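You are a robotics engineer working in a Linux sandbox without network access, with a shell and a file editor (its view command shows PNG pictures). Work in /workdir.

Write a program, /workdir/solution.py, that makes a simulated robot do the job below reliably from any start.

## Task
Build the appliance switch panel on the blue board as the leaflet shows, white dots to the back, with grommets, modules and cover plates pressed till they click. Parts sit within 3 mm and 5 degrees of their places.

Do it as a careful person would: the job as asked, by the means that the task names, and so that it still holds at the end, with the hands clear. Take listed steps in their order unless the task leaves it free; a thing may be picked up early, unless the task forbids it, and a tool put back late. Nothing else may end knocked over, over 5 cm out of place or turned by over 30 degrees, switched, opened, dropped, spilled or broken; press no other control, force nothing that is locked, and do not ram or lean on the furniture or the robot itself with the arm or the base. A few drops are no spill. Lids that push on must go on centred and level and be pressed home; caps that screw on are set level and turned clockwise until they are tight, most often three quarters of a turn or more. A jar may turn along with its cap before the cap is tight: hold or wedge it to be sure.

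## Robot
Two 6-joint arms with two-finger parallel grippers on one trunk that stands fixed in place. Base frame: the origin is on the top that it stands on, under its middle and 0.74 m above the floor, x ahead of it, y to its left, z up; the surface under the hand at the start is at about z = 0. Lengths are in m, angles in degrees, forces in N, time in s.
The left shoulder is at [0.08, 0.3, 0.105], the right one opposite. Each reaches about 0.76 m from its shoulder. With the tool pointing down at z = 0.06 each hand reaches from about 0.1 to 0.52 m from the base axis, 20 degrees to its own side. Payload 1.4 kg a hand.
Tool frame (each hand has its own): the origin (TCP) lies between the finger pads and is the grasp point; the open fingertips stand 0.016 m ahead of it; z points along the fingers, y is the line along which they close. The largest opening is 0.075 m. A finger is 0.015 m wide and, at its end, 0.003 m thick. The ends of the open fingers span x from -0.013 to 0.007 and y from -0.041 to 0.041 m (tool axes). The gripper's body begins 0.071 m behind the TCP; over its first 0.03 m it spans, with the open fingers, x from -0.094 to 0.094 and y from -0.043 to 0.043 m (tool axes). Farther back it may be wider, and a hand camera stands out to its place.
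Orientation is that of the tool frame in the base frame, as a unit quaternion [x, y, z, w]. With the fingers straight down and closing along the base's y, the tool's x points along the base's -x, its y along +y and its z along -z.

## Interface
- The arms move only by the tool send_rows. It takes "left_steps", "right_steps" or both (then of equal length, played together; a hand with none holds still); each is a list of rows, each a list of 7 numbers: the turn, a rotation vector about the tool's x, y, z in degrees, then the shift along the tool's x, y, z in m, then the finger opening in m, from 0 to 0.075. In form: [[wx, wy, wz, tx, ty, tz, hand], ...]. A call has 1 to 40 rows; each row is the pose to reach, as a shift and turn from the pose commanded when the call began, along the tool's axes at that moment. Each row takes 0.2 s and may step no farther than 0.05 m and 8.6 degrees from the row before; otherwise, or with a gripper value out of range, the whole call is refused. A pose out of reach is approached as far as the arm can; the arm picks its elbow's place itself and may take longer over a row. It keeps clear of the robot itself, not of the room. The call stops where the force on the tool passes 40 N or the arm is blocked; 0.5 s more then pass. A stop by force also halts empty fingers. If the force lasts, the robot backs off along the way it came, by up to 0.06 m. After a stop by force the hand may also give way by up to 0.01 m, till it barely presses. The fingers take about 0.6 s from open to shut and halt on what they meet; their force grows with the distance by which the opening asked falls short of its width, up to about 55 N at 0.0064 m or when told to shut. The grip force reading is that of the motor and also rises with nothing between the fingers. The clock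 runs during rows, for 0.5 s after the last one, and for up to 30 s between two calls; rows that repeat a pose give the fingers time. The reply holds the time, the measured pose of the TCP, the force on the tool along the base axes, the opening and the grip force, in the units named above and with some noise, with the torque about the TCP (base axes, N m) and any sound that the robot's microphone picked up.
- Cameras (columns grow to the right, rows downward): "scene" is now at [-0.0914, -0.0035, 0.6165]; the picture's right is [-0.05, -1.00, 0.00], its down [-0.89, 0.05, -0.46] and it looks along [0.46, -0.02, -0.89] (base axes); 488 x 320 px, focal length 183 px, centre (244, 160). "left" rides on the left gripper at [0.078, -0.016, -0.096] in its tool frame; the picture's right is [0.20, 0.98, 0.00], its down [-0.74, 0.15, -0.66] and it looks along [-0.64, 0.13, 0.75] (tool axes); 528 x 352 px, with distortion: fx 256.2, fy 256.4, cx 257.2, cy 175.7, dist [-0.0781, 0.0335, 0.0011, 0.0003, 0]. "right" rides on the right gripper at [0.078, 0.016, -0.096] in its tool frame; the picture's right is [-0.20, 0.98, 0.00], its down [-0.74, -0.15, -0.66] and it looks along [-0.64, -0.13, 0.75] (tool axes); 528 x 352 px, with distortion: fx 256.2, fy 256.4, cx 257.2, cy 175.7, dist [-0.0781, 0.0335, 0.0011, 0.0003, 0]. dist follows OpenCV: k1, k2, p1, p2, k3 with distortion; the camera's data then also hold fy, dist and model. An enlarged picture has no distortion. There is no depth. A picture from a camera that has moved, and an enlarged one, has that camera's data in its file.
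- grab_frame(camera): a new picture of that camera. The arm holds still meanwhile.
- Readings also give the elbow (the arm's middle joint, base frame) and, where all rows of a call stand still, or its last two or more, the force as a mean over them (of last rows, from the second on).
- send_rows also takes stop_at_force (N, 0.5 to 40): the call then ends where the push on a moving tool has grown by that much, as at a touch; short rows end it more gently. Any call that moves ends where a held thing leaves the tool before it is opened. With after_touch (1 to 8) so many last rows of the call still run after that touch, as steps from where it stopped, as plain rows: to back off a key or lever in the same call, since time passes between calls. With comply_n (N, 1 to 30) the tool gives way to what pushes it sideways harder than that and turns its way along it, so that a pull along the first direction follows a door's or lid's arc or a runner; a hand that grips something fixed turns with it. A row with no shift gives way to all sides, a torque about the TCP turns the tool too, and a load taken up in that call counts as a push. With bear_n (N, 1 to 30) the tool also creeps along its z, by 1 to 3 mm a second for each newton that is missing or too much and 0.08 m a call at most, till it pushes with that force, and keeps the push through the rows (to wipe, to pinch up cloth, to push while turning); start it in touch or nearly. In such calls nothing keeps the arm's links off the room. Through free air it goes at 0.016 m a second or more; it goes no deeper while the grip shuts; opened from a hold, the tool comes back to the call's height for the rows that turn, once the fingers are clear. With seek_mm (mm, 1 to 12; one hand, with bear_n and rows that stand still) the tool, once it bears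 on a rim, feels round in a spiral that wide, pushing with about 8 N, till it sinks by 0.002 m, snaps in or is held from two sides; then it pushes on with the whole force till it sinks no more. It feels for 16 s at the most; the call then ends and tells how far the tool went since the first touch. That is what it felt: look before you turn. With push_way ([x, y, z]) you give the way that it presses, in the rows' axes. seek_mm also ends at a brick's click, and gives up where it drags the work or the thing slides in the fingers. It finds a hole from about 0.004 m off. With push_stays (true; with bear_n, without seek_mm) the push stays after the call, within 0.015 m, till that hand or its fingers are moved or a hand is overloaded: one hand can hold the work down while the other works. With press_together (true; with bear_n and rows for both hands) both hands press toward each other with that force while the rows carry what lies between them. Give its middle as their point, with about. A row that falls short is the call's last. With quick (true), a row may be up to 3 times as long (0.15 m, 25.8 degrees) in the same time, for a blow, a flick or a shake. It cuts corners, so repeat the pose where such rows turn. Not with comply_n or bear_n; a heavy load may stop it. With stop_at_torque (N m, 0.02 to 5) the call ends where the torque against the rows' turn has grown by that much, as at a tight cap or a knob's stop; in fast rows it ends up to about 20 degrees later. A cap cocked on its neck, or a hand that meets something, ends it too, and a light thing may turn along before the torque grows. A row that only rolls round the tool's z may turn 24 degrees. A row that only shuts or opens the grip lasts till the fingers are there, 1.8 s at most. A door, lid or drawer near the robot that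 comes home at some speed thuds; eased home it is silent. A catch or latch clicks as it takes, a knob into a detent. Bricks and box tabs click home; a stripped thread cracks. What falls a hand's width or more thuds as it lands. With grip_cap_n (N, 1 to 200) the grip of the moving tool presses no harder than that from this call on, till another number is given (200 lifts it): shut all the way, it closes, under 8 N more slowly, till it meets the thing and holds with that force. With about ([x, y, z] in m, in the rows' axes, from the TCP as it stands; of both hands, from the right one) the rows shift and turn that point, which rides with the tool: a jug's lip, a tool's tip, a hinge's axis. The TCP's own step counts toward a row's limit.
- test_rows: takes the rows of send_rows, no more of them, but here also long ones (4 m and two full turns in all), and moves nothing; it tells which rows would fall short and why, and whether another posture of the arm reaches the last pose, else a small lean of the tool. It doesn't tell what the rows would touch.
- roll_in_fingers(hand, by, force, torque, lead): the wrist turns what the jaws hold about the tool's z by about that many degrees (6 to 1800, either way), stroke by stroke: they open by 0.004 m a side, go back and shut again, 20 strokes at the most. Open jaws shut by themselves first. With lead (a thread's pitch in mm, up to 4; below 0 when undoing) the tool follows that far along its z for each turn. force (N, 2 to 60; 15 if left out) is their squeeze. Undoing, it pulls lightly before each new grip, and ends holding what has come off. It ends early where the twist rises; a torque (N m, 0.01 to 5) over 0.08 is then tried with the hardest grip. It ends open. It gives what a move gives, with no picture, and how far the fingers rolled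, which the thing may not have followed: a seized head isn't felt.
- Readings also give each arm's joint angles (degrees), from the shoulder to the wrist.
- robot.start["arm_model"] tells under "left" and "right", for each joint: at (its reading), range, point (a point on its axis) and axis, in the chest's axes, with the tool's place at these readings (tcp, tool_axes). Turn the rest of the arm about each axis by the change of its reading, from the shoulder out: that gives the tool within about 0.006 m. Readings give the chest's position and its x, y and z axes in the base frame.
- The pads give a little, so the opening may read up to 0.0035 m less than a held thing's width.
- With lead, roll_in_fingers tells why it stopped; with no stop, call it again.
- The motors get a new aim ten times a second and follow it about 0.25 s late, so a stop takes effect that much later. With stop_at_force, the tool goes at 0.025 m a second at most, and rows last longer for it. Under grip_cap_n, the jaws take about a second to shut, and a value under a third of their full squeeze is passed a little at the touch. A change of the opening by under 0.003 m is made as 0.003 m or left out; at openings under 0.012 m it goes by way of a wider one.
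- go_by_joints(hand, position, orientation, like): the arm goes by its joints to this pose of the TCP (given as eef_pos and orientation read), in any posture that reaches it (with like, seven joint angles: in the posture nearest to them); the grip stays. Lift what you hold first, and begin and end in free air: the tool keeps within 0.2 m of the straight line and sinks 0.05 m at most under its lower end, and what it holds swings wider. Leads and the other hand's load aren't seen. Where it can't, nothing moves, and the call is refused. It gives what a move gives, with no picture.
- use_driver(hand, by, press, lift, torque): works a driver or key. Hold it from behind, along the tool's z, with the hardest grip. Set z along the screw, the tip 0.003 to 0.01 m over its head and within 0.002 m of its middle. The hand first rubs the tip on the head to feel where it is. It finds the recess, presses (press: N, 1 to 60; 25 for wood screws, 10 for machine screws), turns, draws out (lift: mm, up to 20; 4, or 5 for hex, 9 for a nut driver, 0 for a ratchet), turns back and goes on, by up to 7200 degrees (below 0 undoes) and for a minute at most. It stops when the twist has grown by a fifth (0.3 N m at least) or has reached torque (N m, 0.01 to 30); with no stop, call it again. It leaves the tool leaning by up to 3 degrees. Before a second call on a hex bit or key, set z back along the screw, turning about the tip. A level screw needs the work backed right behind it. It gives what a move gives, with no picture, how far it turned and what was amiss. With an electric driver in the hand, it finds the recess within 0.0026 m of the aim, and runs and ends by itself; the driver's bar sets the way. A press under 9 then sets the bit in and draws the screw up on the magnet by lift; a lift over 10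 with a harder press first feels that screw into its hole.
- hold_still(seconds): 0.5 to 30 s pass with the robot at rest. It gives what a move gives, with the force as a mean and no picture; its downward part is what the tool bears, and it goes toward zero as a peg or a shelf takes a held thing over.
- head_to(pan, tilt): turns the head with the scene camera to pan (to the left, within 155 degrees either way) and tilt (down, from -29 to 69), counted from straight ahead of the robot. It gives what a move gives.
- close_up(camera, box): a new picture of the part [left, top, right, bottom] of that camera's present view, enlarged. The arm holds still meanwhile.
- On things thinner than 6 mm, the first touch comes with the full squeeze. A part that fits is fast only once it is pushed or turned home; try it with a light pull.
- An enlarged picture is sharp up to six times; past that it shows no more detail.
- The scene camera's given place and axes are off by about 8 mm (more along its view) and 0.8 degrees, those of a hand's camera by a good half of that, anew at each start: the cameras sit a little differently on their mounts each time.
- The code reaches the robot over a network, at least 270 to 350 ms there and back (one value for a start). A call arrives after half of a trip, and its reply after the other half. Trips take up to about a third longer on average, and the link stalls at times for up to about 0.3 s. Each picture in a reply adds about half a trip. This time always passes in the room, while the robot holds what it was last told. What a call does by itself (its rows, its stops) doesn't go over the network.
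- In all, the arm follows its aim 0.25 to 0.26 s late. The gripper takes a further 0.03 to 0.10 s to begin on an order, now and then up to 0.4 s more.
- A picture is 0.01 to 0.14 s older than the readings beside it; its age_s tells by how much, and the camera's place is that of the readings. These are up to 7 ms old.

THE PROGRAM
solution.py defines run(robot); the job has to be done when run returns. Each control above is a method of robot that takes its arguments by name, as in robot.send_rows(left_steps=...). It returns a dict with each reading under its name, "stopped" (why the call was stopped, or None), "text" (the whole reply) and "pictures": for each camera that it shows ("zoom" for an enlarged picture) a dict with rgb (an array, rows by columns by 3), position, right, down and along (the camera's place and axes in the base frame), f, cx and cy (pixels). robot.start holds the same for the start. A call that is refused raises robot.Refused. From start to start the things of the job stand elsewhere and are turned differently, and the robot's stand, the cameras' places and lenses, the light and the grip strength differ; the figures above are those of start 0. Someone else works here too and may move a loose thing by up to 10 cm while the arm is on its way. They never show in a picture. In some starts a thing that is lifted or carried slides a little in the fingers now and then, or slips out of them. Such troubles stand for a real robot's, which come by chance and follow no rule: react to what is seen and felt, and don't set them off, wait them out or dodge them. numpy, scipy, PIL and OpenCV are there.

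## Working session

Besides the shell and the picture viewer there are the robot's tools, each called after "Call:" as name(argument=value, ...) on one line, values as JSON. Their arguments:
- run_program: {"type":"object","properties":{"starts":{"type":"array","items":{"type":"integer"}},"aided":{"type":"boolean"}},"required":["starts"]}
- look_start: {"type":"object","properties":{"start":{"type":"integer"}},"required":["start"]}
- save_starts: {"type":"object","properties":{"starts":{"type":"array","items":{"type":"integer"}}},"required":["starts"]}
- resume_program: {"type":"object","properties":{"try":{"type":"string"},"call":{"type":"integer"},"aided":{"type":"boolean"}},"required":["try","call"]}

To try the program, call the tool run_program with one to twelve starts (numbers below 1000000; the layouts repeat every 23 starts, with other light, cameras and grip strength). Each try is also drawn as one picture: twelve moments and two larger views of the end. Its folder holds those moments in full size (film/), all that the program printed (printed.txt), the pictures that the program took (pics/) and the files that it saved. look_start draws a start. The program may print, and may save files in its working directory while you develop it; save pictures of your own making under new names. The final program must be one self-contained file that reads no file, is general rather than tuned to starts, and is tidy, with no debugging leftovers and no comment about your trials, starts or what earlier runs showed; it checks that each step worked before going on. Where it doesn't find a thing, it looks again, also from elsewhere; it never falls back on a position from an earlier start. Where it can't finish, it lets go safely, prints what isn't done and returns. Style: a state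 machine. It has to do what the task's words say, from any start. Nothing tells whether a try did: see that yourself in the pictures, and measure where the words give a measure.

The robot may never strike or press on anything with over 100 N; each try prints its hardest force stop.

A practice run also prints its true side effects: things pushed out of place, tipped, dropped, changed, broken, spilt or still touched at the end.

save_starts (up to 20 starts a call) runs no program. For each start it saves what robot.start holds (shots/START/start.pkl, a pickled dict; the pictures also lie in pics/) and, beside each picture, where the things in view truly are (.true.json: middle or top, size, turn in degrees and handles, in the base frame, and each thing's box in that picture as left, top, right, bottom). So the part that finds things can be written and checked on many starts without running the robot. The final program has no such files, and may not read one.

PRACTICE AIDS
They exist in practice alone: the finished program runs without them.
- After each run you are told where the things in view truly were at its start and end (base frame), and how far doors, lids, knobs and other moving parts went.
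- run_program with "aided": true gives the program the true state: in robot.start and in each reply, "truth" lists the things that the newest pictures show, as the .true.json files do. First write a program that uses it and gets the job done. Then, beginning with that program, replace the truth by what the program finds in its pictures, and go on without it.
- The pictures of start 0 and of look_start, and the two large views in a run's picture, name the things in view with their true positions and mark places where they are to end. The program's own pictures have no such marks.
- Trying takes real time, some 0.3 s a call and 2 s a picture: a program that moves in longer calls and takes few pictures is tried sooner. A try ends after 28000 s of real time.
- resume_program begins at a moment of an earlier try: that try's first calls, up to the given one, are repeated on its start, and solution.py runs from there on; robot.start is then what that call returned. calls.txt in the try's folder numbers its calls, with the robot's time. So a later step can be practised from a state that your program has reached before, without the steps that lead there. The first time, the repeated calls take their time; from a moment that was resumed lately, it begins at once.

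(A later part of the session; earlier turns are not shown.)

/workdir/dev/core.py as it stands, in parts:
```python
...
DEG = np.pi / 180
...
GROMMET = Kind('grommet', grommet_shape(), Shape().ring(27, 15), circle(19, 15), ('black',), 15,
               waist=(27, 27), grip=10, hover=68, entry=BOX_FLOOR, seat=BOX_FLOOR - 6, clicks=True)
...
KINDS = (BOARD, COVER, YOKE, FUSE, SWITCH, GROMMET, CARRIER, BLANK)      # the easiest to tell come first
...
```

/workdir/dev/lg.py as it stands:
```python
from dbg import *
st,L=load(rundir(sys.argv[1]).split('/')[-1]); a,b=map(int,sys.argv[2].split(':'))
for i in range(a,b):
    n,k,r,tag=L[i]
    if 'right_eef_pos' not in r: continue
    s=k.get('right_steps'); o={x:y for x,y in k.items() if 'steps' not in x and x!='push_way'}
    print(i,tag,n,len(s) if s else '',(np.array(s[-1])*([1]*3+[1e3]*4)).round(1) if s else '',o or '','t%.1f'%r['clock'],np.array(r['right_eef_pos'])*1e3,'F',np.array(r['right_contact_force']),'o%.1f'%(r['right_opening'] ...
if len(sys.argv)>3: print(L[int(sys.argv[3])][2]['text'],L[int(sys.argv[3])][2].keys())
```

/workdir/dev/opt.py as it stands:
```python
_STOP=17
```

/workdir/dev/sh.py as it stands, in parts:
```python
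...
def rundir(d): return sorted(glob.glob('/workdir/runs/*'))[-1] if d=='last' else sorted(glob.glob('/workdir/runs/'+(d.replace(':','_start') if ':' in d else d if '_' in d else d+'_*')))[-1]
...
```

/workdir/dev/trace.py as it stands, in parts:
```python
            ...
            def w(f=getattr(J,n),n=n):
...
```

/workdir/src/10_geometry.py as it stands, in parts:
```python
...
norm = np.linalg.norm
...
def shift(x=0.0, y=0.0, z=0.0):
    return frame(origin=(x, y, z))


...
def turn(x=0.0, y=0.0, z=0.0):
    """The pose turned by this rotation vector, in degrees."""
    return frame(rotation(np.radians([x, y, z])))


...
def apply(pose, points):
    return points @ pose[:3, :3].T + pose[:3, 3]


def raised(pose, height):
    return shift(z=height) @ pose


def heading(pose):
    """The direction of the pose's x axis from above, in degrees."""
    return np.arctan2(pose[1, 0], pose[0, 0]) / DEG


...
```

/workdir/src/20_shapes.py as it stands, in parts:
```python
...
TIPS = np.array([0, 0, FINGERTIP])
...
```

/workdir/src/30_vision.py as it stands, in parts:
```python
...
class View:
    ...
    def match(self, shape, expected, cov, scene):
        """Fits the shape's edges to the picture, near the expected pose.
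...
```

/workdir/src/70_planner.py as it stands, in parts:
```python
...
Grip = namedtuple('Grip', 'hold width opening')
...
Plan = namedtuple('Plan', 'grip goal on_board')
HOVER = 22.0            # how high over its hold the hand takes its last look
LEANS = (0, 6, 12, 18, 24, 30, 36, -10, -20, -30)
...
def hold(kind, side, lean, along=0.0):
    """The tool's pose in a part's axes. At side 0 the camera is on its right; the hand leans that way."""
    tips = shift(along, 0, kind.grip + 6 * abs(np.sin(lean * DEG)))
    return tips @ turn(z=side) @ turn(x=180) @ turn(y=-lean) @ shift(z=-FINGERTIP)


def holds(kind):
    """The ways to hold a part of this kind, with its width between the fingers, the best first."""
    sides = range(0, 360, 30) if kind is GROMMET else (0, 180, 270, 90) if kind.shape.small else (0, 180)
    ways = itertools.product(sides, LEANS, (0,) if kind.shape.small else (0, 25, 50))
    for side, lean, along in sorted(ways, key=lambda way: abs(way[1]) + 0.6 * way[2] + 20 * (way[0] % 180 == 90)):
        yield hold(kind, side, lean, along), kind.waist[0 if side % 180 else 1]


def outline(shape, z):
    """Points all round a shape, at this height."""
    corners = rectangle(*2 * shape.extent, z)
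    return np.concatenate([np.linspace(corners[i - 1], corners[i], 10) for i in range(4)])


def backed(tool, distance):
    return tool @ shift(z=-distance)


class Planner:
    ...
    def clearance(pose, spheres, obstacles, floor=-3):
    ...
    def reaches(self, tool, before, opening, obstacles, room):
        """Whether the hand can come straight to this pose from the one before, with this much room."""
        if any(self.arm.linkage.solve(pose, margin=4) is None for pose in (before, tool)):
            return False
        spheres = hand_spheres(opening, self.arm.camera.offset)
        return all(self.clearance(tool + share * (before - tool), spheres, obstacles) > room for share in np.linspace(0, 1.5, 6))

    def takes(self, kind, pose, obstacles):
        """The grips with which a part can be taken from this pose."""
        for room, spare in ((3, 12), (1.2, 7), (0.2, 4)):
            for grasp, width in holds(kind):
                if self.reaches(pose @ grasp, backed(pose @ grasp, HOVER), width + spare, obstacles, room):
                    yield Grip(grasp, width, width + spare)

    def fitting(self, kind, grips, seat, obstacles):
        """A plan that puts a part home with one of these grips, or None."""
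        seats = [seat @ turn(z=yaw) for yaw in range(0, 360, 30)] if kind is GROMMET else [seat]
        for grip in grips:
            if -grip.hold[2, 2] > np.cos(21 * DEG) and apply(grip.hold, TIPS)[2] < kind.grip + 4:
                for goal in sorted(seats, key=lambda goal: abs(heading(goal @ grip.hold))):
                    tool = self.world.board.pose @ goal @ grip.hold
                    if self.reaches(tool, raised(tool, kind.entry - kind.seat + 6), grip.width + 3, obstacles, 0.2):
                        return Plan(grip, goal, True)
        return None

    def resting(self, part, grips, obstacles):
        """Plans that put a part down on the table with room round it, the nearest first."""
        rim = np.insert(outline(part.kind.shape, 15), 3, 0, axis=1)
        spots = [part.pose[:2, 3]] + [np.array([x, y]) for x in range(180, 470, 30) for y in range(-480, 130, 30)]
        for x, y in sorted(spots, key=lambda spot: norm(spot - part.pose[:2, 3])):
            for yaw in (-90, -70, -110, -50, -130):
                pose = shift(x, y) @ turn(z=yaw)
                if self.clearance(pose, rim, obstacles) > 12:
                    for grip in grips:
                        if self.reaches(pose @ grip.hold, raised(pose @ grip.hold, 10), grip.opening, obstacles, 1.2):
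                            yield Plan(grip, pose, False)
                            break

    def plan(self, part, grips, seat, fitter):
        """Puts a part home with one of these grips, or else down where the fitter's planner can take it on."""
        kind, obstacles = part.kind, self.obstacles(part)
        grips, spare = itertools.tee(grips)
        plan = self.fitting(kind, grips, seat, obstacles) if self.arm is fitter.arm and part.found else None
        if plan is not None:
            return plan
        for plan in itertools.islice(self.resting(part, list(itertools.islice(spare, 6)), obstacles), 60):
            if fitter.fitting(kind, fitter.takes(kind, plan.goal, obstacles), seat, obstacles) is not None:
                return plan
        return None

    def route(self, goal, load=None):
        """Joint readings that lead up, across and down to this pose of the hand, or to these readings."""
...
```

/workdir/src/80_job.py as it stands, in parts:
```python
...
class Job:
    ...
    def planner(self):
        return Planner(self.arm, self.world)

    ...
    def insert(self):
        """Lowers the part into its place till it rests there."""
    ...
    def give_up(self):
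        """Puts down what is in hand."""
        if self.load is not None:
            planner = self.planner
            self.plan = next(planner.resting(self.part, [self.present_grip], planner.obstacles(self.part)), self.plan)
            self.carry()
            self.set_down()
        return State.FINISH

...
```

```bash
cd /workdir && python3 - <<'E'
def sub(path,a,b):
    s=open(path).read(); assert s.count(a)==1,(path,a,s.count(a)); open(path,'w').write(s.replace(a,b))
p='src/70_planner.py'
sub(p,'''    def fitting(self, kind, grips, seat, obstacles):
        """A plan that puts a part home with one of these grips, or None."""''','''    def fitting(self, kind, grips, seat, obstacles, lean=21):
        """A plan that puts a part home with one of these grips, leaning by at most so many degrees, or None."""''')
sub(p,'np.cos(21 * DEG)','np.cos(lean * DEG)')
sub(p,'''            if fitter.fitting(kind, fitter.takes(kind, plan.goal, obstacles), seat, obstacles) is not None:
''','''            takes = itertools.islice(fitter.takes(kind, plan.goal, obstacles), 2)
            if fitter.fitting(kind, takes, seat, obstacles, lean=11) is not None:
''')
sub(p,'obstacles), 60):','obstacles), 150):')
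sub(p,'for yaw in (-90, -70, -110, -50, -130):','for yaw in (-90, -65, -115):')
E
python3 dev/build.py rec.py opt.py trace.py && cd dev && (python3 lay.py 0 1 2 3 4 5 6 7 8 9 > /tmp/a.txt 2>&1 & python3 lay.py 10 11 12 13 14 15 16 17 18 19 > /tmp/b.txt 2>&1; wait; cat /tmp/a.txt /tmp/b.txt | sed -E 's/ (yo|fu|ca|sw|gr):[^R|]*\|//g' | cut -c1-330)
```

```text
0 9s co:l18 | co:R(l36 a25 82mm 25°) s180 l-20
1 22s co:l12 | co:L(s180 l12 95mm 22°) s180 l-20
2 8s co:l12 | co:R(l36 a25 80mm 32°) s180 l-20
3 8s co:l12 | co:R(l36 68mm 20°) s180 l-20
4 6s co:l18 | co:R(l36 71mm 25°) s180 l-20
5 8s co:l12 | co:L(l-20 a50 188mm 5°) l6
6 11s sw:R(s180 l0 0mm 24°) l0 | co:l18 | co:L(s180 l0 104mm 3°) l12
7 4s co:l12 | co:R(l36 64mm 21°) s180 l-20
8 6s co:l12 | co:R(l24 a50 160mm 24°) l6
9 6s co:l18 | co:L(s180 l36 117mm 27°) s180 l-20
10 1s co:l18 | co:l18 a50
11 1s co:l12 | co:l18 a25
12 2s co:l18 | co:l18 a25
13 5s co:l12 | co:NONE[array([ 563.,   65., -103.])]
14 3s ca:R(l-20 0mm 25°) s270 l0 | co:l18 | co:s180 l-20 a50
15 6s co:l12 | co:R(l36 60mm 25°) s180 l-10
16 10s co:l18 | co:R(l36 a25 157mm 21°) l6
17 16s co:R(l36 a25 217mm 23°) l6 | co:L(s180 l0 51mm 1°) l12 a25
18 8s co:R(l24 43mm 21°) s180 l-10 | co:R(l30 a25 91mm 30°) s180 l-10 a25
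19 0s co:l6 | co:s180 l-10
```

```bash
cd /workdir && sed -n '/def fitting/,/def route/p' src/70_planner.py
```

```text
    def fitting(self, kind, grips, seat, obstacles, lean=21):
        """A plan that puts a part home with one of these grips, leaning by at most so many degrees, or None."""
        seats = [seat @ turn(z=yaw) for yaw in range(0, 360, 30)] if kind is GROMMET else [seat]
        for grip in grips:
            if -grip.hold[2, 2] > np.cos(lean * DEG) and apply(grip.hold, TIPS)[2] < kind.grip + 4:
                for goal in sorted(seats, key=lambda goal: abs(heading(goal @ grip.hold))):
                    tool = self.world.board.pose @ goal @ grip.hold
                    if self.reaches(tool, raised(tool, kind.entry - kind.seat + 6), grip.width + 3, obstacles, 0.2):
                        return Plan(grip, goal, True)
        return None

    def resting(self, part, grips, obstacles):
        """Plans that put a part down on the table with room round it, the nearest first."""
        rim = np.insert(outline(part.kind.shape, 15), 3, 0, axis=1)
        spots = [part.pose[:2, 3]] + [np.array([x, y]) for x in range(180, 470, 30) for y in range(-480, 130, 30)]
        for x, y in sorted(spots, key=lambda spot: norm(spot - part.pose[:2, 3])):
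            for yaw in (-90, -65, -115):
                pose = shift(x, y) @ turn(z=yaw)
                if self.clearance(pose, rim, obstacles) > 12:
                    for grip in grips:
                        if self.reaches(pose @ grip.hold, raised(pose @ grip.hold, 10), grip.opening, obstacles, 1.2):
                            yield Plan(grip, pose, False)
                            break

    def plan(self, part, grips, seat, fitter):
        """Puts a part home with one of these grips, or else down where the fitter's planner can take it on."""
        kind, obstacles = part.kind, self.obstacles(part)
        grips, spare = itertools.tee(grips)
        plan = self.fitting(kind, grips, seat, obstacles) if self.arm is fitter.arm and part.found else None
        if plan is not None:
            return plan
        for plan in itertools.islice(self.resting(part, list(itertools.islice(spare, 6)), obstacles), 150):
            takes = itertools.islice(fitter.takes(kind, plan.goal, obstacles), 2)
            if fitter.fitting(kind, takes, seat, obstacles, lean=11) is not None:
                return plan
        return None

    def route(self, goal, load=None):
```

```bash
cd /workdir && python3 - <<'E'
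p='src/70_planner.py'
s=open(p).read()
a=s.index('def holds('); b=s.index('def outline(')
s=s[:a]+'''@cache
def holds(kind_name, easy):
    """The ways to hold a part of this kind, with its width between the fingers, the best first."""
    kind = next(kind for kind in KINDS if kind.name == kind_name)
    sides = range(0, 360, 30) if kind is GROMMET else (0, 180, 270, 90) if kind.shape.small else (0, 180)
    ways = itertools.product(sides, LEANS[:2] if easy else LEANS, (0,) if easy or kind.shape.small else (0, 25, 50))
    ways = sorted(ways, key=lambda way: abs(way[1]) + 0.6 * way[2] + 20 * (way[0] % 180 == 90))
    return [(hold(kind, side, lean, along), kind.waist[0 if side % 180 == 90 else 1]) for side, lean, along in ways]


'''.replace('@cache\ndef holds(kind_name, easy)','def holds(kind, easy)').replace("    kind = next(kind for kind in KINDS if kind.name == kind_name)\n","")+s[b:]
a=s.index('    def takes('); b=s.index('    def route(')
s=s[:a]+'''    def takes(self, kind, pose, obstacles, easy=False):
        """The grips with which a part can be taken from this pose; the easy ones are upright and have room."""
        for room, spare in ((3, 12), (1.2, 7), (0.2, 4))[:1 if easy else 3]:
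            for grasp, width in holds(kind, easy):
                if self.reaches(pose @ grasp, backed(pose @ grasp, HOVER), width + spare, obstacles, room):
                    yield Grip(grasp, width, width + spare)

    def fitting(self, kind, grips, seat, obstacles):
        """A plan that puts a part home with one of these grips, or None."""
        seats = [seat @ turn(z=yaw) for yaw in range(0, 360, 30)] if kind is GROMMET else [seat]
        for grip in grips:
            if -grip.hold[2, 2] > np.cos(21 * DEG) and apply(grip.hold, TIPS)[2] < kind.grip + 4:
                for goal in sorted(seats, key=lambda goal: abs(heading(goal @ grip.hold))):
                    tool = self.world.board.pose @ goal @ grip.hold
                    if self.reaches(tool, raised(tool, kind.entry - kind.seat + 6), grip.width + 3, obstacles, 0.2):
                        return Plan(grip, goal, True)
        return None

    def free_places(self, part, obstacles):
        """Poses on the table with room round them, the nearest first."""
        rim = np.insert(outline(part.kind.shape, 15), 3, 0, axis=1)
        spots = [part.pose[:2, 3]] + [np.array([x, y]) for x in range(180, 470, 30) for y in range(-480, 130, 30)]
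        for x, y in sorted(spots, key=lambda spot: norm(spot - part.pose[:2, 3])):
            for yaw in (-90, -65, -115):
                pose = shift(x, y) @ turn(z=yaw)
                if self.clearance(pose, rim, obstacles) > 12:
                    yield pose

    def resting(self, grips, places, obstacles):
        """A plan that puts a part down at one of these places with one of these grips, or None."""
        for grip, pose in itertools.product(grips, places):
            if self.reaches(pose @ grip.hold, raised(pose @ grip.hold, 10), grip.opening, obstacles, 1.2):
                return Plan(grip, pose, False)
        return None

    def plan(self, part, grips, seat, fitter):
        """Puts a part home with one of these grips, or else down where the fitter's planner finds it easy."""
        kind, obstacles = part.kind, self.obstacles(part)
        grips, spare = itertools.tee(grips)
        plan = self.fitting(kind, grips, seat, obstacles) if self.arm is fitter.arm and part.found else None
        grips = list(itertools.islice(spare, 8)) if plan is None else []
        if grips:
            places = (pose for pose in self.free_places(part, obstacles)
                      if fitter.fitting(kind, fitter.takes(kind, pose, obstacles, easy=True), seat, obstacles))
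            plan = self.resting(grips, itertools.islice(places, 30), obstacles)
        return plan

'''+s[b:]
open(p,'w').write(s)
def sub(path,a,b):
    s=open(path).read(); assert s.count(a)==1,(path,a,s.count(a)); open(path,'w').write(s.replace(a,b))
sub('src/80_job.py','''            planner = self.planner
            self.plan = next(planner.resting(self.part, [self.present_grip], planner.obstacles(self.part)), self.plan)
''','''            planner, obstacles = self.planner, self.planner.obstacles(self.part)
            self.plan = planner.resting([self.present_grip], planner.free_places(self.part, obstacles), obstacles) or self.plan
''')
E
python3 dev/build.py rec.py opt.py trace.py && cd dev && (python3 lay.py 0 1 2 3 4 5 6 7 8 9 > /tmp/a.txt 2>&1 & python3 lay.py 10 11 12 13 14 15 16 17 18 19 > /tmp/b.txt 2>&1; wait; cat /tmp/a.txt /tmp/b.txt | sed -E 's/ (yo|fu|ca|sw|gr):[^R|]*\|//g' | cut -c1-330)
```

```text
0 5s co:l18 | co:R(l36 a25 196mm 24°) l6
1 5s co:l12 | co:L(l0 162mm 27°) l6
2 4s co:l12 | co:R(l36 a25 194mm 18°) l6
3 5s co:l12 | co:R(l36 158mm 29°) l6
4 4s co:l18 | co:R(l36 160mm 24°) l6
5 6s co:l12 | co:L(l-20 a50 188mm 5°) l6
6 8s sw:R(s180 l0 0mm 24°) l0 | co:l18 | co:L(l0 131mm 21°) l6
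7 4s co:l12 | co:R(l36 154mm 28°) l6
8 4s co:l12 | co:R(l36 190mm 24°) l6
9 4s co:l18 | co:L(l-10 178mm 22°) l6
10 1s co:l18 | co:l18 a50
11 1s co:l12 | co:l18 a25
12 1s co:l18 | co:l18 a25
13 4s co:l12 | co:NONE[array([ 563.,   65., -103.])]
14 4s ca:R(l-20 0mm 25°) s270 l0 | co:l18 | co:s180 l-20 a50
15 4s co:l12 | co:R(l36 101mm 25°) s180 l0
16 5s co:l18 | co:R(l36 184mm 3°) l6
17 9s co:R(l36 a25 217mm 23°) l6 | co:L(l0 100mm 23°) l6
18 8s co:R(l24 129mm 28°) l6 | co:R(l36 220mm 19°) l6
19 1s co:l6 | co:s180 l-10
```

Call:
run_program(starts=[1,5,13,0])

```text
start 1: the program ran to its end; ended at 1013 s after 588 calls; force stops 0; side effects: red fuse carrier is still touched; picture: runs/022_start1/film.png
truly, at the start (base frame, m): blue mounting board middle [0.371, -0.151, 0.033], turned -90.0 degrees; grid yoke middle [0.163, 0.058, 0.004], turned -78.0 degrees; grid yoke middle [0.284, 0.059, 0.004], turned -100.0 degrees; black fuse carrier middle [0.144, -0.175, 0.011], turned -111.0 degrees; red fuse carrier middle [0.145, -0.282, 0.011], turned -113.0 degrees; brass cover plate middle [0.406, 0.07, 0.008], turned -85.0 degrees; cable grommet middle [0.432, -0.286, 0.008], turned -83.0 degrees; brass cover plate middle [0.512, 0.117, 0.008], turned -88.0 degrees; red switch module middle [0.388, -0.343, 0.019], turned -91.0 degrees; green switch module middle [0.223, -0.221, 0.019], turned -89.0 degrees; blue switch module middle [0.455, -0.333, 0.019], turned -101.0 degrees; yellow switch module middle [0.3, -0.385, 0.019], turned -94.0 degrees; grey blank module middle [0.369, -0.293, 0.018], turned -94.0 degrees; white fuse module middle [0.304, -0.294, 0.018], turned -100.0 degrees; white fuse module middle [0.379, -0.398, 0.018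], turned -81.0 degrees; white fuse module middle [0.358, -0.484, 0.018], turned -65.0 degrees
truly, at the end (base frame, m): blue mounting board middle [0.37, -0.151, 0.033], turned -90.0 degrees; grid yoke middle [0.411, -0.151, 0.06], turned -90.0 degrees; grid yoke middle [0.331, -0.151, 0.06], turned -90.0 degrees; brown fuse carrier middle [0.33, -0.137, 0.078], turned -90.0 degrees; black fuse carrier middle [0.33, -0.165, 0.078], turned -90.0 degrees; red fuse carrier middle [0.145, -0.282, 0.019], turned -113.0 degrees; brass cover plate middle [0.406, 0.07, 0.008], turned -85.0 degrees; brass cover plate middle [0.512, 0.117, 0.008], turned -88.0 degrees; red switch module middle [0.41, -0.109, 0.063], turned -90.0 degrees; green switch module middle [0.41, -0.137, 0.063], turned -89.0 degrees; blue switch module middle [0.41, -0.165, 0.063], turned -91.0 degrees; yellow switch module middle [0.41, -0.193, 0.063], turned -90.0 degrees; grey blank module middle [0.33, -0.109, 0.062], turned -90.0 degrees; white fuse module middle [0.33, -0.137, 0.062], turned -91.0 degrees; white fuse module middle [0.33, -0.165, 0.062], turned -90.0 degrees; white fuse module middle [0.33, -0.193, 0.062], turned -90.0 degrees
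584 t1004] choose 
[584 t1004] carry open 17.9 in hand [0. 0. 0. 0. 0. 0.]
   >> 584 right hand out of reach, approached as far as the arm can: row 1 (row 1: the arm would meet the robot's body; short by 0.016 m and 0.0 degrees)
CARRY: the arm was stopped on its way (None)
[585 t1007] recover 
[586 t1008] search 
   missing []
[586 t1008] choose 
[586 t1008] give_up 
[586 t1008] carry open 17.9 in hand [0. 0. 0. 0. 0. 0.]
   >> 586 right hand out of reach, approached as far as the arm can: row 1 (row 1: the arm would meet the robot's body; short by 0.016 m and 0.0 degrees)
GIVE_UP: the arm was stopped on its way (None)
[587 t1012] finish 
   >> 587 right hand out of reach, approached as far as the arm can: row 1 (row 1: the arm would meet the robot's body; short by 0.016 m and 0.0 degrees)
FINISH: the arm was stopped on its way (None)
Not done: the red carrier in the front box.
Not done: the brass cover in the back box.
Not done: the brass cover in the front box.
fitted 14 calls 588 
.........................................................................................................................................................................................................................................................................................................................................................................................................................................................................................................................................................................................................................................................................................................................................................................................................................................................................................................................................................................................................................................................................................................................................................................................................................................................................................................................................................................................................................................................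...................................................................................................

start 5: the program ran to its end; ended at 538 s after 237 calls; force stops 0; side effects: none; picture: runs/022_start5/film.png
truly, at the start (base frame, m): blue mounting board middle [0.359, -0.126, 0.033], turned -89.0 degrees; grid yoke middle [0.135, 0.02, 0.004], turned -92.0 degrees; grid yoke middle [0.263, 0.066, 0.004], turned -89.0 degrees; black fuse carrier middle [0.142, -0.175, 0.011], turned -86.0 degrees; red fuse carrier middle [0.243, -0.334, 0.011], turned -118.0 degrees; cable grommet middle [0.125, -0.442, 0.008], turned -82.0 degrees; brass cover plate middle [0.396, 0.08, 0.008], turned -81.0 degrees; cable grommet middle [0.454, -0.292, 0.008], turned -62.0 degrees; brass cover plate middle [0.518, 0.082, 0.008], turned -109.0 degrees; red switch module middle [0.375, -0.338, 0.019], turned -108.0 degrees; green switch module middle [0.302, -0.269, 0.019], turned -102.0 degrees; blue switch module middle [0.291, -0.501, 0.019], turned -71.0 degrees; yellow switch module middle [0.29, -0.395, 0.019], turned -75.0 degrees; grey blank module middle [0.395, -0.276, 0.018], turned -82.0 degrees; white fuse module middle [0.311, -0.317, 0.018], turned -95.0 degrees; white fuse module middle [0.386, -0.421, 0.018], turned -109.0 degrees
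truly, at the end (base frame, m): blue mounting board middle [0.359, -0.126, 0.033], turned -88.0 degrees; grid yoke middle [0.135, 0.02, 0.004], turned -92.0 degrees; grid yoke middle [0.263, 0.066, 0.004], turned -89.0 degrees; brown fuse carrier middle [0.143, -0.372, 0.011], turned -97.0 degrees; black fuse carrier middle [0.142, -0.175, 0.011], turned -86.0 degrees; red fuse carrier middle [0.243, -0.334, 0.011], turned -118.0 degrees; cable grommet middle [0.399, -0.125, 0.027], turned 16.0 degrees; brass cover plate middle [0.396, 0.08, 0.008], turned -81.0 degrees; cable grommet middle [0.292, -0.544, 0.008], turned -178.0 degrees; brass cover plate middle [0.518, 0.082, 0.008], turned -109.0 degrees; red switch module middle [0.375, -0.338, 0.019], turned -108.0 degrees; green switch module middle [0.302, -0.269, 0.019], turned -102.0 degrees; blue switch module middle [0.291, -0.501, 0.019], turned -71.0 degrees; yellow switch module middle [0.29, -0.395, 0.019], turned -75.0 degrees; grey blank module middle [0.395, -0.276, 0.018], turned -82.0 degrees; white fuse module middle [0.311, -0.317, 0.018], turned -95.0 degrees
['black grommet', 'black grommet']
[216 t480] choose 
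CHOOSE: no black grommet is in reach
[216 t480] recover 
[217 t483] search 
   missing ['black grommet', 'black grommet']
[236 t533] choose 
[236 t533] give_up 
[236 t533] finish 
Not done: the black grommet in the back box.
Not done: the black grommet in the front box.
Not done: the steel yoke in the back box.
Not done: the steel yoke in the front box.
Not done: the red switch in the back box.
Not done: the green switch in the back box.
Not done: the blue switch in the back box.
Not done: the yellow switch in the back box.
Not done: the grey blank in the front box.
Not done: the white fuse in the front box.
Not done: the white fuse in the front box.
Not done: the white fuse in the front box.
Not done: the brown carrier in the front box.
Not done: the black carrier in the front box.
Not done: the red carrier in the front box.
Not done: the brass cover in the back box.
Not done: the brass cover in the front box.
fitted 0 calls 237 
...............................................................................................................................................................................................................................................................................................................................................................................................................................................................................................................................................................................................................................................................................................................................................................................................................................................................................................................................................................................................................................................................................................................................................................................................................................................................................................................................................................................................................................................................................................................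.............................................

start 13: the program ran to its end; ended at 849 s after 443 calls; force stops 1, the hardest at 43 N; side effects: grid board is still touched; grid board does not stay where it was left; grommet does not stay where it was left; grid yoke does not stay where it was left; grommet does not stay where it was left; picture: runs/022_start13/film.png
truly, at the start (base frame, m): blue mounting board middle [0.317, -0.135, 0.033], turned -90.0 degrees; grid yoke middle [0.209, 0.1, 0.004], turned -98.0 degrees; grid yoke middle [0.31, 0.103, 0.004], turned -89.0 degrees; black fuse carrier middle [0.107, -0.158, 0.011], turned -100.0 degrees; cable grommet middle [0.136, -0.431, 0.008], turned -73.0 degrees; brass cover plate middle [0.388, 0.074, 0.008], turned -94.0 degrees; cable grommet middle [0.463, -0.283, 0.008], turned -107.0 degrees; brass cover plate middle [0.563, 0.065, 0.008], turned -103.0 degrees; red switch module middle [0.444, -0.36, 0.019], turned -86.0 degrees; green switch module middle [0.288, -0.276, 0.019], turned -88.0 degrees; yellow switch module middle [0.309, -0.401, 0.019], turned -88.0 degrees; grey blank module middle [0.38, -0.278, 0.018], turned -96.0 degrees; white fuse module middle [0.368, -0.333, 0.018], turned -85.0 degrees; white fuse module middle [0.371, -0.411, 0.018], turned -117.0 degrees; white fuse module middle [0.306, -0.333, 0.018], turned -69.0 degrees; oak parquet block middle [0.37, 0.3, 0.009], turned -90.0 degrees
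truly, at the end (base frame, m): blue mounting board middle [0.183, -0.494, 0.059], turned 172.0 degrees; grid yoke middle [0.204, 0.062, 0.004], turned 166.0 degrees; grid yoke middle [0.197, -0.455, 0.085], turned 172.0 degrees; brown fuse carrier middle [0.167, -0.304, 0.011], turned -76.0 degrees; black fuse carrier middle [0.107, -0.158, 0.011], turned -100.0 degrees; red fuse carrier middle [0.217, -0.369, 0.011], turned -61.0 degrees; cable grommet middle [0.175, -0.534, 0.052], turned -78.0 degrees; brass cover plate middle [0.388, 0.074, 0.008], turned -94.0 degrees; cable grommet middle [0.186, -0.454, 0.052], turned -120.0 degrees; brass cover plate middle [0.563, 0.065, 0.008], turned -103.0 degrees; red switch module middle [0.245, 0.053, 0.019], turned 167.0 degrees; green switch module middle [0.274, -0.421, 0.042], turned -108.0 degrees; blue switch module middle [0.306, -0.492, 0.019], turned -113.0 degrees; yellow switch module middle [0.31, -0.401, 0.019], turned -88.0 degrees; grey blank module middle [0.38, -0.278, 0.018], turned -96.0 degrees; white fuse module middle [0.368, -0.333, 0.018], turned -85.0 degrees
e board']
[413 t772] choose 
CHOOSE: the board is not to be found
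[413 t772] recover 
[414 t776] search 
   missing ['slate board', 'red carrier']
[435 t824] choose 
[435 t824] give_up 
[435 t824] carry open 32.6 in hand [0. 0. 0. 0. 0. 0.]
[436 t835] set_down 
   >> 437 stopped in row 8 (right hand): the force on the tool passed its limit at 43 N (the readings are from after the stop); the commanded pose is now the measured one
[442 t845] finish 
Not done: the green switch in the back box.
Not done: the blue switch in the back box.
Not done: the yellow switch in the back box.
Not done: the grey blank in the front box.
Not done: the white fuse in the front box.
Not done: the white fuse in the front box.
Not done: the white fuse in the front box.
Not done: the brown carrier in the front box.
Not done: the black carrier in the front box.
Not done: the red carrier in the front box.
Not done: the brass cover in the back box.
Not done: the brass cover in the front box.
fitted 5 calls 443 
...........................................................................................................................................................................................................................................................................................................................................................................................................................................................................................................................................................................................................................................................................................................................................................................................................................................................................................................................................................................................................................................................................................................................................................................................................................................................................................................................................................................................................................................................................................................................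.................................

start 0: the program ran to its end; ended at 107 s after 51 calls; force stops 0; side effects: none; picture: runs/022_start0/film.png
truly, at the start (base frame, m): blue mounting board middle [0.323, -0.138, 0.033], turned -93.0 degrees; grid yoke middle [0.131, 0.005, 0.004], turned -109.0 degrees; grid yoke middle [0.287, 0.116, 0.004], turned -114.0 degrees; brown fuse carrier middle [0.158, -0.27, 0.011], turned -90.0 degrees; black fuse carrier middle [0.151, -0.201, 0.011], turned -94.0 degrees; red fuse carrier middle [0.227, -0.284, 0.011], turned -89.0 degrees; brass cover plate middle [0.406, 0.078, 0.008], turned -84.0 degrees; cable grommet middle [0.5, -0.19, 0.008], turned -88.0 degrees; brass cover plate middle [0.496, 0.121, 0.008], turned -90.0 degrees; red switch module middle [0.401, -0.344, 0.019], turned -95.0 degrees; green switch module middle [0.293, -0.283, 0.019], turned -110.0 degrees; blue switch module middle [0.475, -0.418, 0.019], turned -118.0 degrees; yellow switch module middle [0.286, -0.397, 0.019], turned -88.0 degrees; grey blank module middle [0.405, -0.278, 0.018], turned -84.0 degrees; white fuse module middle [0.336, -0.347, 0.018], turned -92.0 degrees; white fuse module middle [0.373, -0.428, 0.018], turned -101.0 degrees
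truly, at the end (base frame, m): blue mounting board middle [0.323, -0.138, 0.033], turned -93.0 degrees; grid yoke middle [0.131, 0.005, 0.004], turned -109.0 degrees; grid yoke middle [0.287, 0.116, 0.004], turned -114.0 degrees; brown fuse carrier middle [0.158, -0.27, 0.011], turned -90.0 degrees; black fuse carrier middle [0.151, -0.201, 0.011], turned -94.0 degrees; red fuse carrier middle [0.227, -0.284, 0.011], turned -89.0 degrees; brass cover plate middle [0.406, 0.078, 0.008], turned -84.0 degrees; cable grommet middle [0.5, -0.19, 0.008], turned -88.0 degrees; brass cover plate middle [0.496, 0.121, 0.008], turned -90.0 degrees; red switch module middle [0.401, -0.344, 0.019], turned -95.0 degrees; green switch module middle [0.293, -0.283, 0.019], turned -110.0 degrees; blue switch module middle [0.475, -0.418, 0.019], turned -118.0 degrees; yellow switch module middle [0.286, -0.397, 0.019], turned -88.0 degrees; grey blank module middle [0.405, -0.278, 0.018], turned -84.0 degrees; white fuse module middle [0.336, -0.347, 0.018], turned -92.0 degrees; white fuse module middle [0.373, -0.428, 0.018], turned -101.0 degrees
5 (row 5: the arm would meet the robot's body; short by 0.009 m and 0.0 degrees)
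APPROACH: the arm was stopped on its way (None)
[49 t102] recover 
[50 t104] search 
   missing []
[50 t104] choose 
[50 t104] give_up 
[50 t104] finish 
Not done: the black grommet in the back box.
Not done: the black grommet in the front box.
Not done: the steel yoke in the back box.
Not done: the steel yoke in the front box.
Not done: the red switch in the back box.
Not done: the green switch in the back box.
Not done: the blue switch in the back box.
Not done: the yellow switch in the back box.
Not done: the grey blank in the front box.
Not done: the white fuse in the front box.
Not done: the white fuse in the front box.
Not done: the white fuse in the front box.
Not done: the brown carrier in the front box.
Not done: the black carrier in the front box.
Not done: the red carrier in the front box.
Not done: the brass cover in the back box.
Not done: the brass cover in the front box.
fitted 0 calls 51 
..........................................................................................................................................................................................................................................................................................................................................................................................................................................................................................................................................................................................................................................................................................................................................................................................................................................................................................................................................................................................................................................................................................................................................................................................................................................................................................................................................................................................................................................................................................................................................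..................
```

```bash
cd /workdir && cat > dev/brief.py <<'E'
"""brief.py run [from to]: compact trace"""
import sys,glob,re
from sh import rundir
d=rundir(sys.argv[1]); out=''; a,b=(map(int,sys.argv[2:4]) if len(sys.argv)>2 else (0,99999)); i=0; prev=''
for l in open(d+'/printed.txt'):
    l=l.rstrip(); m=re.match(r'\[(\d+) t\d+\] (\w+) *(.*)',l); w=re.match(r' +(\d+) \[(.*?)\]',l)
    if m: i=int(m[1])
    if not a<=i<=b or l.startswith(('....','Not done')) or 'missing []' in l: continue
    if m:
        if m[2]=='approach': out+='\n%d %s'%(i,m[3].replace(' side 0','').replace(' lean 0',''))
        elif m[2]=='carry':
            v=[float(x) for x in re.findall(r'-?[\d.]+',m[3])]; out+=' c(o%.0f x%.1f z%.1f r%.0f)'%(v[0],v[4],v[6],max(map(abs,v[1:4])))
        elif m[2]=='release': out+=' F%.0f'%float(re.findall(r'-?[\d.]+',m[3])[-1])
        elif m[2] not in('choose','grasp','press','check'): out+=' %d:%s'%(i,m[2][:3])
        prev=m[2]
    elif w:
        v=[float(x) for x in w[2].split()]
        out+='.' if prev=='align' else ' (%.1f %.1f %.1f)'%tuple(v[3:])
    elif 'heard' in l and '|' not in l: out+=' '+l.split('heard:')[1].strip().upper()
    else: out+=' <'+re.sub(r' +',' ',l.replace('right hand out of reach, approached as far as the arm can','OOR').replace('; the commanded pose is now the measured one','')).strip()[:130]+'>'
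print(re.sub(r' +',' ',out))
E
cd dev; python3 brief.py 022:0 | cut -c1-400 | head -4;  python3 brief.py 022:1 0 565| cut -c1-500; python3 brief.py 022:5 0 200| cut -c1-600;  python3 brief.py 022:13 0 330| cut -c1-900
```

```text
 0:pre 2:sea
38 black grommet at [ 118. -365. 0.] side -90 <>> 38 stopped in row 12 (right hand): the arm was blocked (arm near the robot's body)> <APPROACH: the arm was stopped on its way (stopped in row 12 (right hand): the arm was blocked (arm near the robot's body))> 39:rec 40:sea
40 black grommet at [ 118. -365. 0.] side -90 <>> 40 OOR: row 4 (row 4: the arm would meet the robot's body; short by 0.007 m and 0.0 degrees)> <APPROACH: the arm was stopped on its way (None)> 41:rec 42:sea
42 black grommet at [ 118. -365. 0.] side -90 <>> 42 OOR: row 5 (row 5: the arm would meet the robot's body; short by 0.01 m and 0.0 degrees)> <APPROACH: the arm was stopped on its way (None)> 43:rec 44:sea
 0:pre 2:sea
44 black grommet at [ 213. -393. -0.] c(o24 x0.3 z-0.6 r1) 54:ali... 64:ins (-0.2 -0.2 1.3) SNAP F29 (-0.3 0.1 -1.5)
81 black grommet at [ 437. -281. 0.] c(o26 x-0.1 z0.2 r0) 96:ali... 101:ins (-0.5 -0.1 1.2) SNAP F15 (-0.1 0.8 -0.5)
112 steel yoke at [163. 60. -0.] c(o49 x-0.1 z-0.6 r0) 123:ali... 130:ins (-0.2 -0.3 0.3) F2 (-0.3 -0.4 0.2)
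141 steel yoke at [285. 62. 0.] c(o49 x-0.2 z0.5 r0) 153:ali.... 163:ins (-0.4 0.4 0.1) F4 (-0.4 0.5 0.1)
172 red switch at [ 394. -339. 0.] side 180 c(o35 x-0.7 z0.3 r0) 184:ali... 189:ins (0.1 0.1 1.1) SNAP F18 (-0.0 -0.6 -0.8)
206 green switch at [ 228. -220. 0.] c(o35 x0.7 z0.3 r1) 218:ali... 226:ins (-0.1 0.2 1.4) SNAP F27 (-0.2 0.1 0.4)
245 blue switch at [ 460. -330. 0.] c(o39 x0.1 z0.3 r2) 263:ali... 269:ins (-0.2 0.6 0.7) SNAP F12 (0.3 0.6 -0.5)
284 yellow switch at [ 306. -383. -0.] c(o35 x0.5 z0.9 r1) 300:ali... 305:ins (-0.2 0.1 1.2) SNAP F28 (-0.6 -0.8 0.2)
327 grey blank at [ 374. -291. -0.] c(o35 x-0.8 z0.6 r0) 341:ali... 349:ins (-0.1 -0.0 1.3) SNAP F20 (0.6 -0.1 -0.1)
367 white fuse at [ 309. -292. 0.] c(o35 x0.2 z0.3 r0) 380:ali... 389:ins (0.2 -0.1 1.5) SNAP F17 (0.6 -0.1 -0.1)
404 white fuse at [ 385. -396. 0.] c(o35 x-1.0 z0.1 r0) 422:ali.... 433:ins (-0.0 0.3 1.4) SNAP F30 (-0.0 0.1 -0.2)
456 white fuse at [ 364. -482. -0.] side 180 c(o35 x0.5 z1.3 r1) 470:ali... 475:ins (0.1 -0.3 2.1) SNAP F15 (-0.3 -0.5 0.6)
490 brown carrier at [ 143. -396. -0.] side 180 lean 10 c(o28 x-0.2 z0.0 r1) 503:ali... 511:ins (0.6 -0.6 0.3) F2 (0.0 0.2 0.3)
521 black carrier at [ 149. -175. 0.] lean 10 c(o28 x-0.9 z0.3 r1) 534:ali..... 552:ins (-0.6 -0.0 -0.2) F2 (-0.4 0.3 -0.2)
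561 red carrier at [ 151. -282. 0.] side -90 <>> 561 OOR: row 17 (row 17: the arm would meet the robot's body; short by 0.017 m and 0.0 degrees)> <APPROACH: the arm was stopped on its way (None)> 562:rec 563:sea
563 red carrier at [ 151. -282. 0.] side -90 <>> 565 OOR: row 1 (row 1: the arm would meet the robot's body; short by 0.004 m and 0.0 degrees)> <APPROACH: the fingers meet something at the red carrier>
 0:pre 2:sea
48 black grommet at [ 116. -442. 0.] c(o26 x-0.6 z-0.1 r0) 61:ali... 67:ins (0.4 -0.4 1.7) F33 <CHECK: the black grommet is not where it was> 89:rec 90:sea <missing ['black grommet']>
108 black grommet at [ 445. -295. -0.] <APPROACH: the fingers meet something at the black grommet> 116:rec 117:sea <missing ['black grommet']>
134 black grommet at [ 445. -296. 0.] c(o25 x-1.5 z-1.8 r0) 153:ali.. <ALIGN: the black grommet does not get over its place> 159:rec 160:sea <missing ['black grommet']> c(o24 x0.0 z0.0 r0) 178:ali. c(o24 x0.0 z0.0 r0) 180:ali.. <ALIGN: the black grommet does not get over its place> 184:rec 185:sea <>> 196 heard: thud | stopped in row 17 (right hand): the held thing left the tool> <SEARCH: the arm was stopped on its way (stopped in row 17 (right hand): the held thing left the tool)> 197:rec <RECOVER: the black grommet has slipped out> 198:sea <missing ['black grommet', 'black grommet']>
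 0:pre 2:sea
40 black grommet at [ 133. -431. -0.] c(o25 x1.1 z-0.3 r0) 54:ali.... 68:ins (-0.2 -0.0 1.4) SNAP F18 (0.3 0.2 -0.5)
82 black grommet at [ 461. -281. -0.] c(o24 x1.0 z1.0 r0) 95:ali..... 110:ins (-0.3 1.0 0.9) SNAP F21 (-0.2 1.0 -1.5)
125 steel yoke at [205. 101. -0.] c(o50 x0.3 z-1.4 r0) 140:ali... 145:ins (-0.5 -0.4 0.3) F2 (-0.6 -0.6 0.2)
156 steel yoke at [306. 104. 0.] lean 6 c(o50 x-0.3 z-1.0 r0) 167:ali.... 178:ins (-0.7 -0.3 0.2) F2 (-0.7 -0.2 -0.1)
190 red switch at [ 441. -358. -0.] c(o35 x0.1 z0.7 r0) 209:ali.... 220:ins (0.1 0.3 1.3) SNAP F19 (0.5 0.9 -1.1)
236 green switch at [ 285. -274. -0.] c(o35 x-0.0 z1.0 r0) 251:ali... 257:ins (-0.0 0.3 1.1) SNAP F26 (-0.3 1.1 -2.2) <CHECK: the green switch is not home>
275 green switch at [ 352. -118. 42.] <GRASP: the green switch does not come up> 288:rec 289:sea c(o35 x0.0 z0.0 r0) 290:ali <ALIGN: the slate board is not where it was> 292:rec 293:sea <>> 320 the right upper arm leant on something, up to 5 N> <>> 335 the right upper arm leant on something, up to 33 N | heard: pop, pop | stopped in row 15 (right hand): the arm was blocked > <SEARCH: the arm was stopped on its way (stopped in row 15 (right hand): the arm was blocked (upper arm on something outside))>
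```

```bash
cd /workdir/dev; python3 lg.py 022:5 66:90 | cut -c1-200;  python3 lg.py 022:1 64:80 | cut -c1-200; python3 sh.py 022:5 4 0.75 59:92
```

```text
67 insert send_rows 4 [ 0.  -0.2  0.1  0.8  0.4  6.9  0. ]  t116.1 [ 399.6 -116.7   46.2] F [ 1.2  1.8 -0.5] o25.7 g 22.2 
68 insert send_rows 3 [-0.   0.1  0.4  0.6 -1.1 -0.7  0. ]  t117.5 [ 399.2 -117.7   45.7] F [-0.4 -0.5 -0.2] o25.7 g 22.2 
69 insert send_rows 3 [ 0.3 -0.2  0.1 -0.3 -1.6 -1.2  0. ]  t119.0 [ 400.3 -117.3   46.9] F [0.3 0.3 1. ] o25.7 g 21.6 
70 insert send_rows 3 [ 0.1 -0.   0.1  0.1 -0.3  2.5  0. ]  t120.5 [ 400.5 -117.6   46.5] F [-0.3 -0.3 -0.3] o25.7 g 22.3 
71 insert send_rows 3 [ 0.2 -0.1  0.1 -0.2 -0.1  2.1  0. ]  t121.9 [ 400.3 -117.6   45.3] F [0.7 0.2 3.9] o25.7 g 22.5 
72 insert send_rows 4 [-1.5  0.6 -0.2  1.2  4.8  3.2  0. ]  t123.6 [ 399.8 -116.9   45.4] F [0.1 0.6 2.5] o25.7 g 22.1 
74 press send_rows 4 [-0.7 -0.1 -0.   0.3  2.1  6.3  0. ]  t126.3 [ 399.8 -117.1   45. ] F [0.6 1.1 6.3] o25.7 g 21.8 
75 press send_rows 5 [-1.5  0.1  0.  -0.9  4.6  9.1  0. ]  t128.2 [ 399.3 -116.8   44.2] F [ 0.4 -0.2  9.5] o25.7 g 22.0 
76 press send_rows 5 [-1.3 -0.1 -0.  -0.1  4.1  9.4  0. ]  t130.0 [ 398.9 -116.4   43.6] F [ 0.4  0.  12.7] o25.7 g 22.0 
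77 press send_rows 5 [-1.3  0.   0.  -0.2  4.   9.2  0. ]  t131.9 [ 398.6 -116.    43.1] F [ 0.7  0.2 17.1] o25.7 g 22.4 
78 press send_rows 5 [-1.3  0.  -0.1  0.1  4.1  9.   0. ]  t133.8 [ 398.  -115.8   40.2] F [ 1.2  0.8 17.5] o25.4 g 20.8 
79 press send_rows 6 [-1.3  0.1  0.1  0.5  4.3 11.2  0. ]  t135.8 [ 397.4 -115.5   38.3] F [ 1.1  0.6 22. ] o25.4 g 23.5 
80 press send_rows 5 [-1.4  0.  -0.2  0.4  3.9 10.2  0. ]  t137.7 [ 396.  -116.    36.6] F [ 2.1  1.1 26. ] o25.4 g 23.0 
81 press send_rows 5 [-1.4  0.  -0.1  0.9  4.4  9.7  0. ]  t139.6 [ 395.3 -116.5   32.5] F [ 0.3  0.  27.9] o25.4 g 23.4 
82 press send_rows 5 [-1.1  0.1  0.   0.3  1.6  9.8  0. ]  t141.4 [ 395.2 -116.    31.8] F [ 1.7  1.3 33.3] o25.4 g 23.3 
83 release send_rows 24 [ 11.7  -0.3  -0.5  -2.8 -22.4 -79.8   0. ]  t147.2 [ 398.5 -116.6   41.6] F [0.7 0.3 3.6] o25.4 g 23.2 
84 release send_rows 5 [ 0. -0. -0.  0. -0.  0. 31.]  t149.4 [ 399.7 -115.7   42.8] F [0.3 0.7 1.7] o31.3 g 0.0 
85 release send_rows 9 [ -0.    0.   -0.   -1.   -2.9 -51.7  31. ]  t152.1 [ 397.7 -116.7   82.1] F [-0.4 -0.6 -0.7] o31.3 g 0.0 
86 release send_rows 3 [  1.8  -0.5   0.3   0.1  -2.9 -12.4  31. ]  t153.6 [ 398.9 -115.9   92. ] F [-3.2 -1.2 -2. ] o31.3 g 0.0 
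89 recover send_rows 4 [-0.3  0.4 -0.1  1.4 -0.9  3.7 31. ]  t156.9 [ 399.8 -116.3   92.4] F [ 0.2 -0.4 -0.2] o31.3 g 0.0 
64 insert send_rows 4 [-0.   0.2 -0.3  0.1 -0.8  6.1  0. ]  t107.4 [ 411.9 -152.4   49.1] F [ 1.2 -0.4  0. ] o24.3 g 26.4 
65 insert send_rows 4 [-0.3  0.2  0.2  0.8  1.5  6.3  0. ]  t109.1 [ 410.7 -152.9   41.5] F [ 0.8 -0.5  0.4] o24.3 g 26.1 
66 insert send_rows 4 [-0.6 -0.3  0.1 -0.4  1.7  5.6  0. ]  t110.8 [ 410.3 -152.8   40.9] F [-0.9 -0.4  2. ] o24.3 g 26.1 
68 press send_rows 5 [-1.3 -0.1 -0.1 -1.1  3.6  7.5  0. ]  t113.7 [ 409.8 -152.3   40.6] F [0.1 1.  5.4] o24.3 g 25.9 
69 press send_rows 5 [-1.5  0.  -0.   0.   2.7  9.   0. ]  t115.6 [ 409.7 -152.3   40.1] F [ 1.2 -0.5  9.8] o24.3 g 26.0 
70 press send_rows 5 [-1.4 -0.   0.1 -0.1  3.2  9.3  0. ]  t117.5 [ 409.6 -152.    39.6] F [-0.2  0.3 11.7] o24.3 g 26.0 
71 press send_rows 5 [-1.5  0.  -0.1 -0.4  3.1  9.3  0. ]  t119.4 [ 409.4 -152.1   39.2] F [ 0.  -0.9 15.5] o24.3 g 26.1 
72 press send_rows 5 [-1.3 -0.1  0.1  0.3  3.5  9.1  0. ]  t121.3 [ 409.4 -152.1   38.8] F [ 0.5  0.9 20. ] o24.3 g 26.0 
73 press send_rows 5 [-1.4 -0.  -0.1  0.2  3.2  9.1  0. ]  t123.2 [ 409.2 -152.2   38.3] F [-1.4  0.3 22.3] o24.3 g 26.8 
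74 press send_rows 5 [-1.4 -0.   0.1  0.4  3.3  9.1  0. ]  t125.0 [ 407.4 -152.9   36.6] F [ 0.3  0.  27.2] o24.3 g 25.7 
75 press send_rows 5 [-1.5 -0.   0.   0.5  3.4  9.9  0. ]  t126.9 [ 407.1 -153.3   32.1] F [ 0.6  1.6 29.4] o24.3 g 26.1 
76 release send_rows 21 [ 11.2   0.8  -0.7   0.5 -17.7 -71.7   0. ]  t132.0 [ 410.5 -152.9   39.1] F [0.4 0.3 2.5] o24.3 g 25.9 
77 release send_rows 5 [ 0. -0.  0. -0. -0.  0. 31.]  t133.9 [ 411.1 -152.7   40. ] F [-0.3  0.1  2.9] o31.0 g 0.1 
78 release send_rows 9 [ -0.    0.    0.   -0.4   1.  -51.7  31. ]  t136.6 [ 408.5 -153.4   81.4] F [ 0.8  0.1 -0.9] o31.4 g 0.1 
79 release send_rows 3 [  1.6  -0.8  -0.   -0.5  -2.6 -10.4  31. ]  t138.1 [ 411.2 -152.5   89.9] F [ 0.5  0.4 -0.4] o31.4 g 0.1 
7
```

View /workdir/pics/m.png

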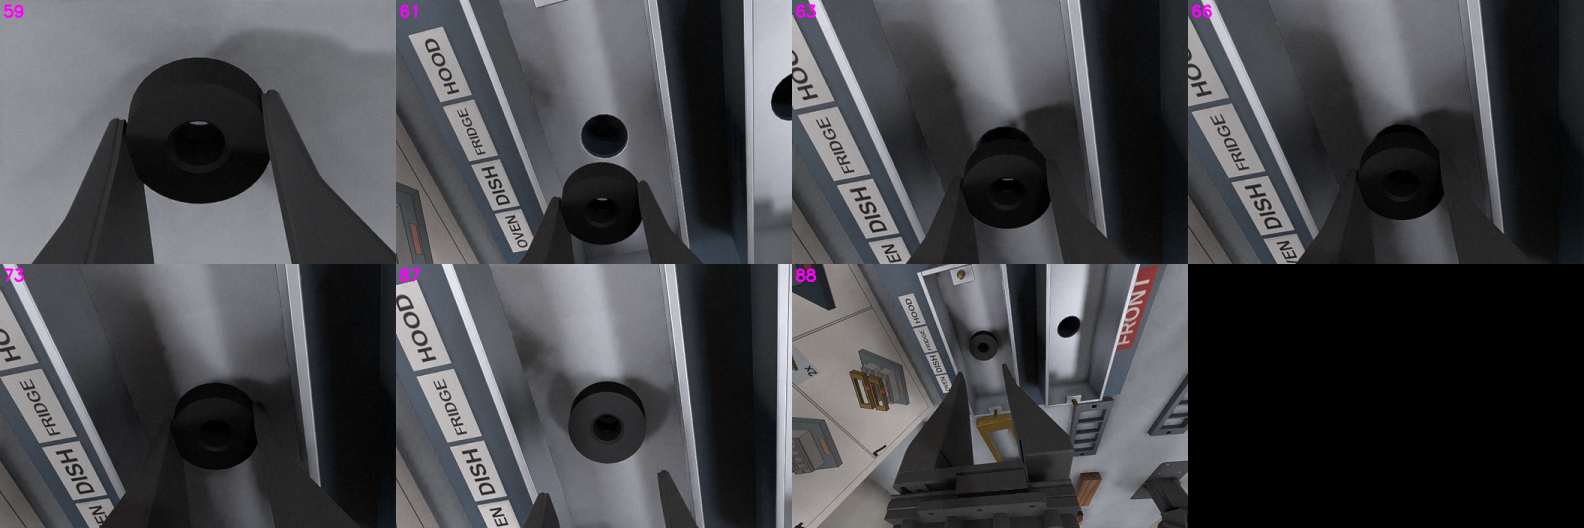

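```bash
cd /workdir/dev; python3 sh.py 022:5 4 0.75 197:217;  python3 lg.py 022:5 184:198 | cut -c1-200
```

```text
10
184 recover send_rows 5 [ 0.  -0.2  0.   0.5  0.4 -8.3  0. ]  t392.7 [ 398.5 -113.6   62.8] F [0.3 1.5 1.3] o24.3 g 20.7 
185 search send_rows 23 [ -45.9  -16.5  140.4  -86.4   53.9 -223.3    0. ]  t398.5 [333.2 -23.2 278.1] F [0.2 0.8 0.8] o24.3 g 20.0 
188 search send_rows 6 [  -0.1   -0.1    0.2    4.5 -107.1    4.7    0. ]  t402.7 [246.  -70.9 238.1] F [1.4 0.6 0.5] o24.3 g 20.9 
190 search send_rows 8 [ -13.3  -10.9   24.5 -135.9   12.4  -68.4    0. ]  t406.2 [ 334.3 -193.1  237.6] F [ 1.6  1.  -0.1] o24.3 g 20.6 
192 search send_rows 26 [ -76.4  -10.4  146.7 -139.6   72.4  -74.9    0. ]  t413.6 [ 404.7 -349.7  263.7] F [-2.7 -0.9 -2.4] o24.3 g 20.9 
194 search send_rows 27 [  65.4    5.2 -136.3  -57.8  -14.5  -28.4    0. ]  t421.4 [ 402.8 -284.2  261.4] F [-2.6  1.3 -2.3] o24.3 g 21.1 
196 search send_rows 25 [ -88.7  -18.   155.6 -191.7 -169.  -130.1    0. ]  t428.0 [ 228.4 -405.4  205.1] F [-0.6 -0.1 -0.9] o0.0 g 45.2 stopped in row 17 (right hand): the held thing left the tool; t
197 recover send_rows 3 [ 0. -0.  0. -0.  0. -0.  0.]  t429.5 [ 228.5 -405.3  205. ] F [-0.6  0.  -0.2] o0.0 g 45.4 
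```

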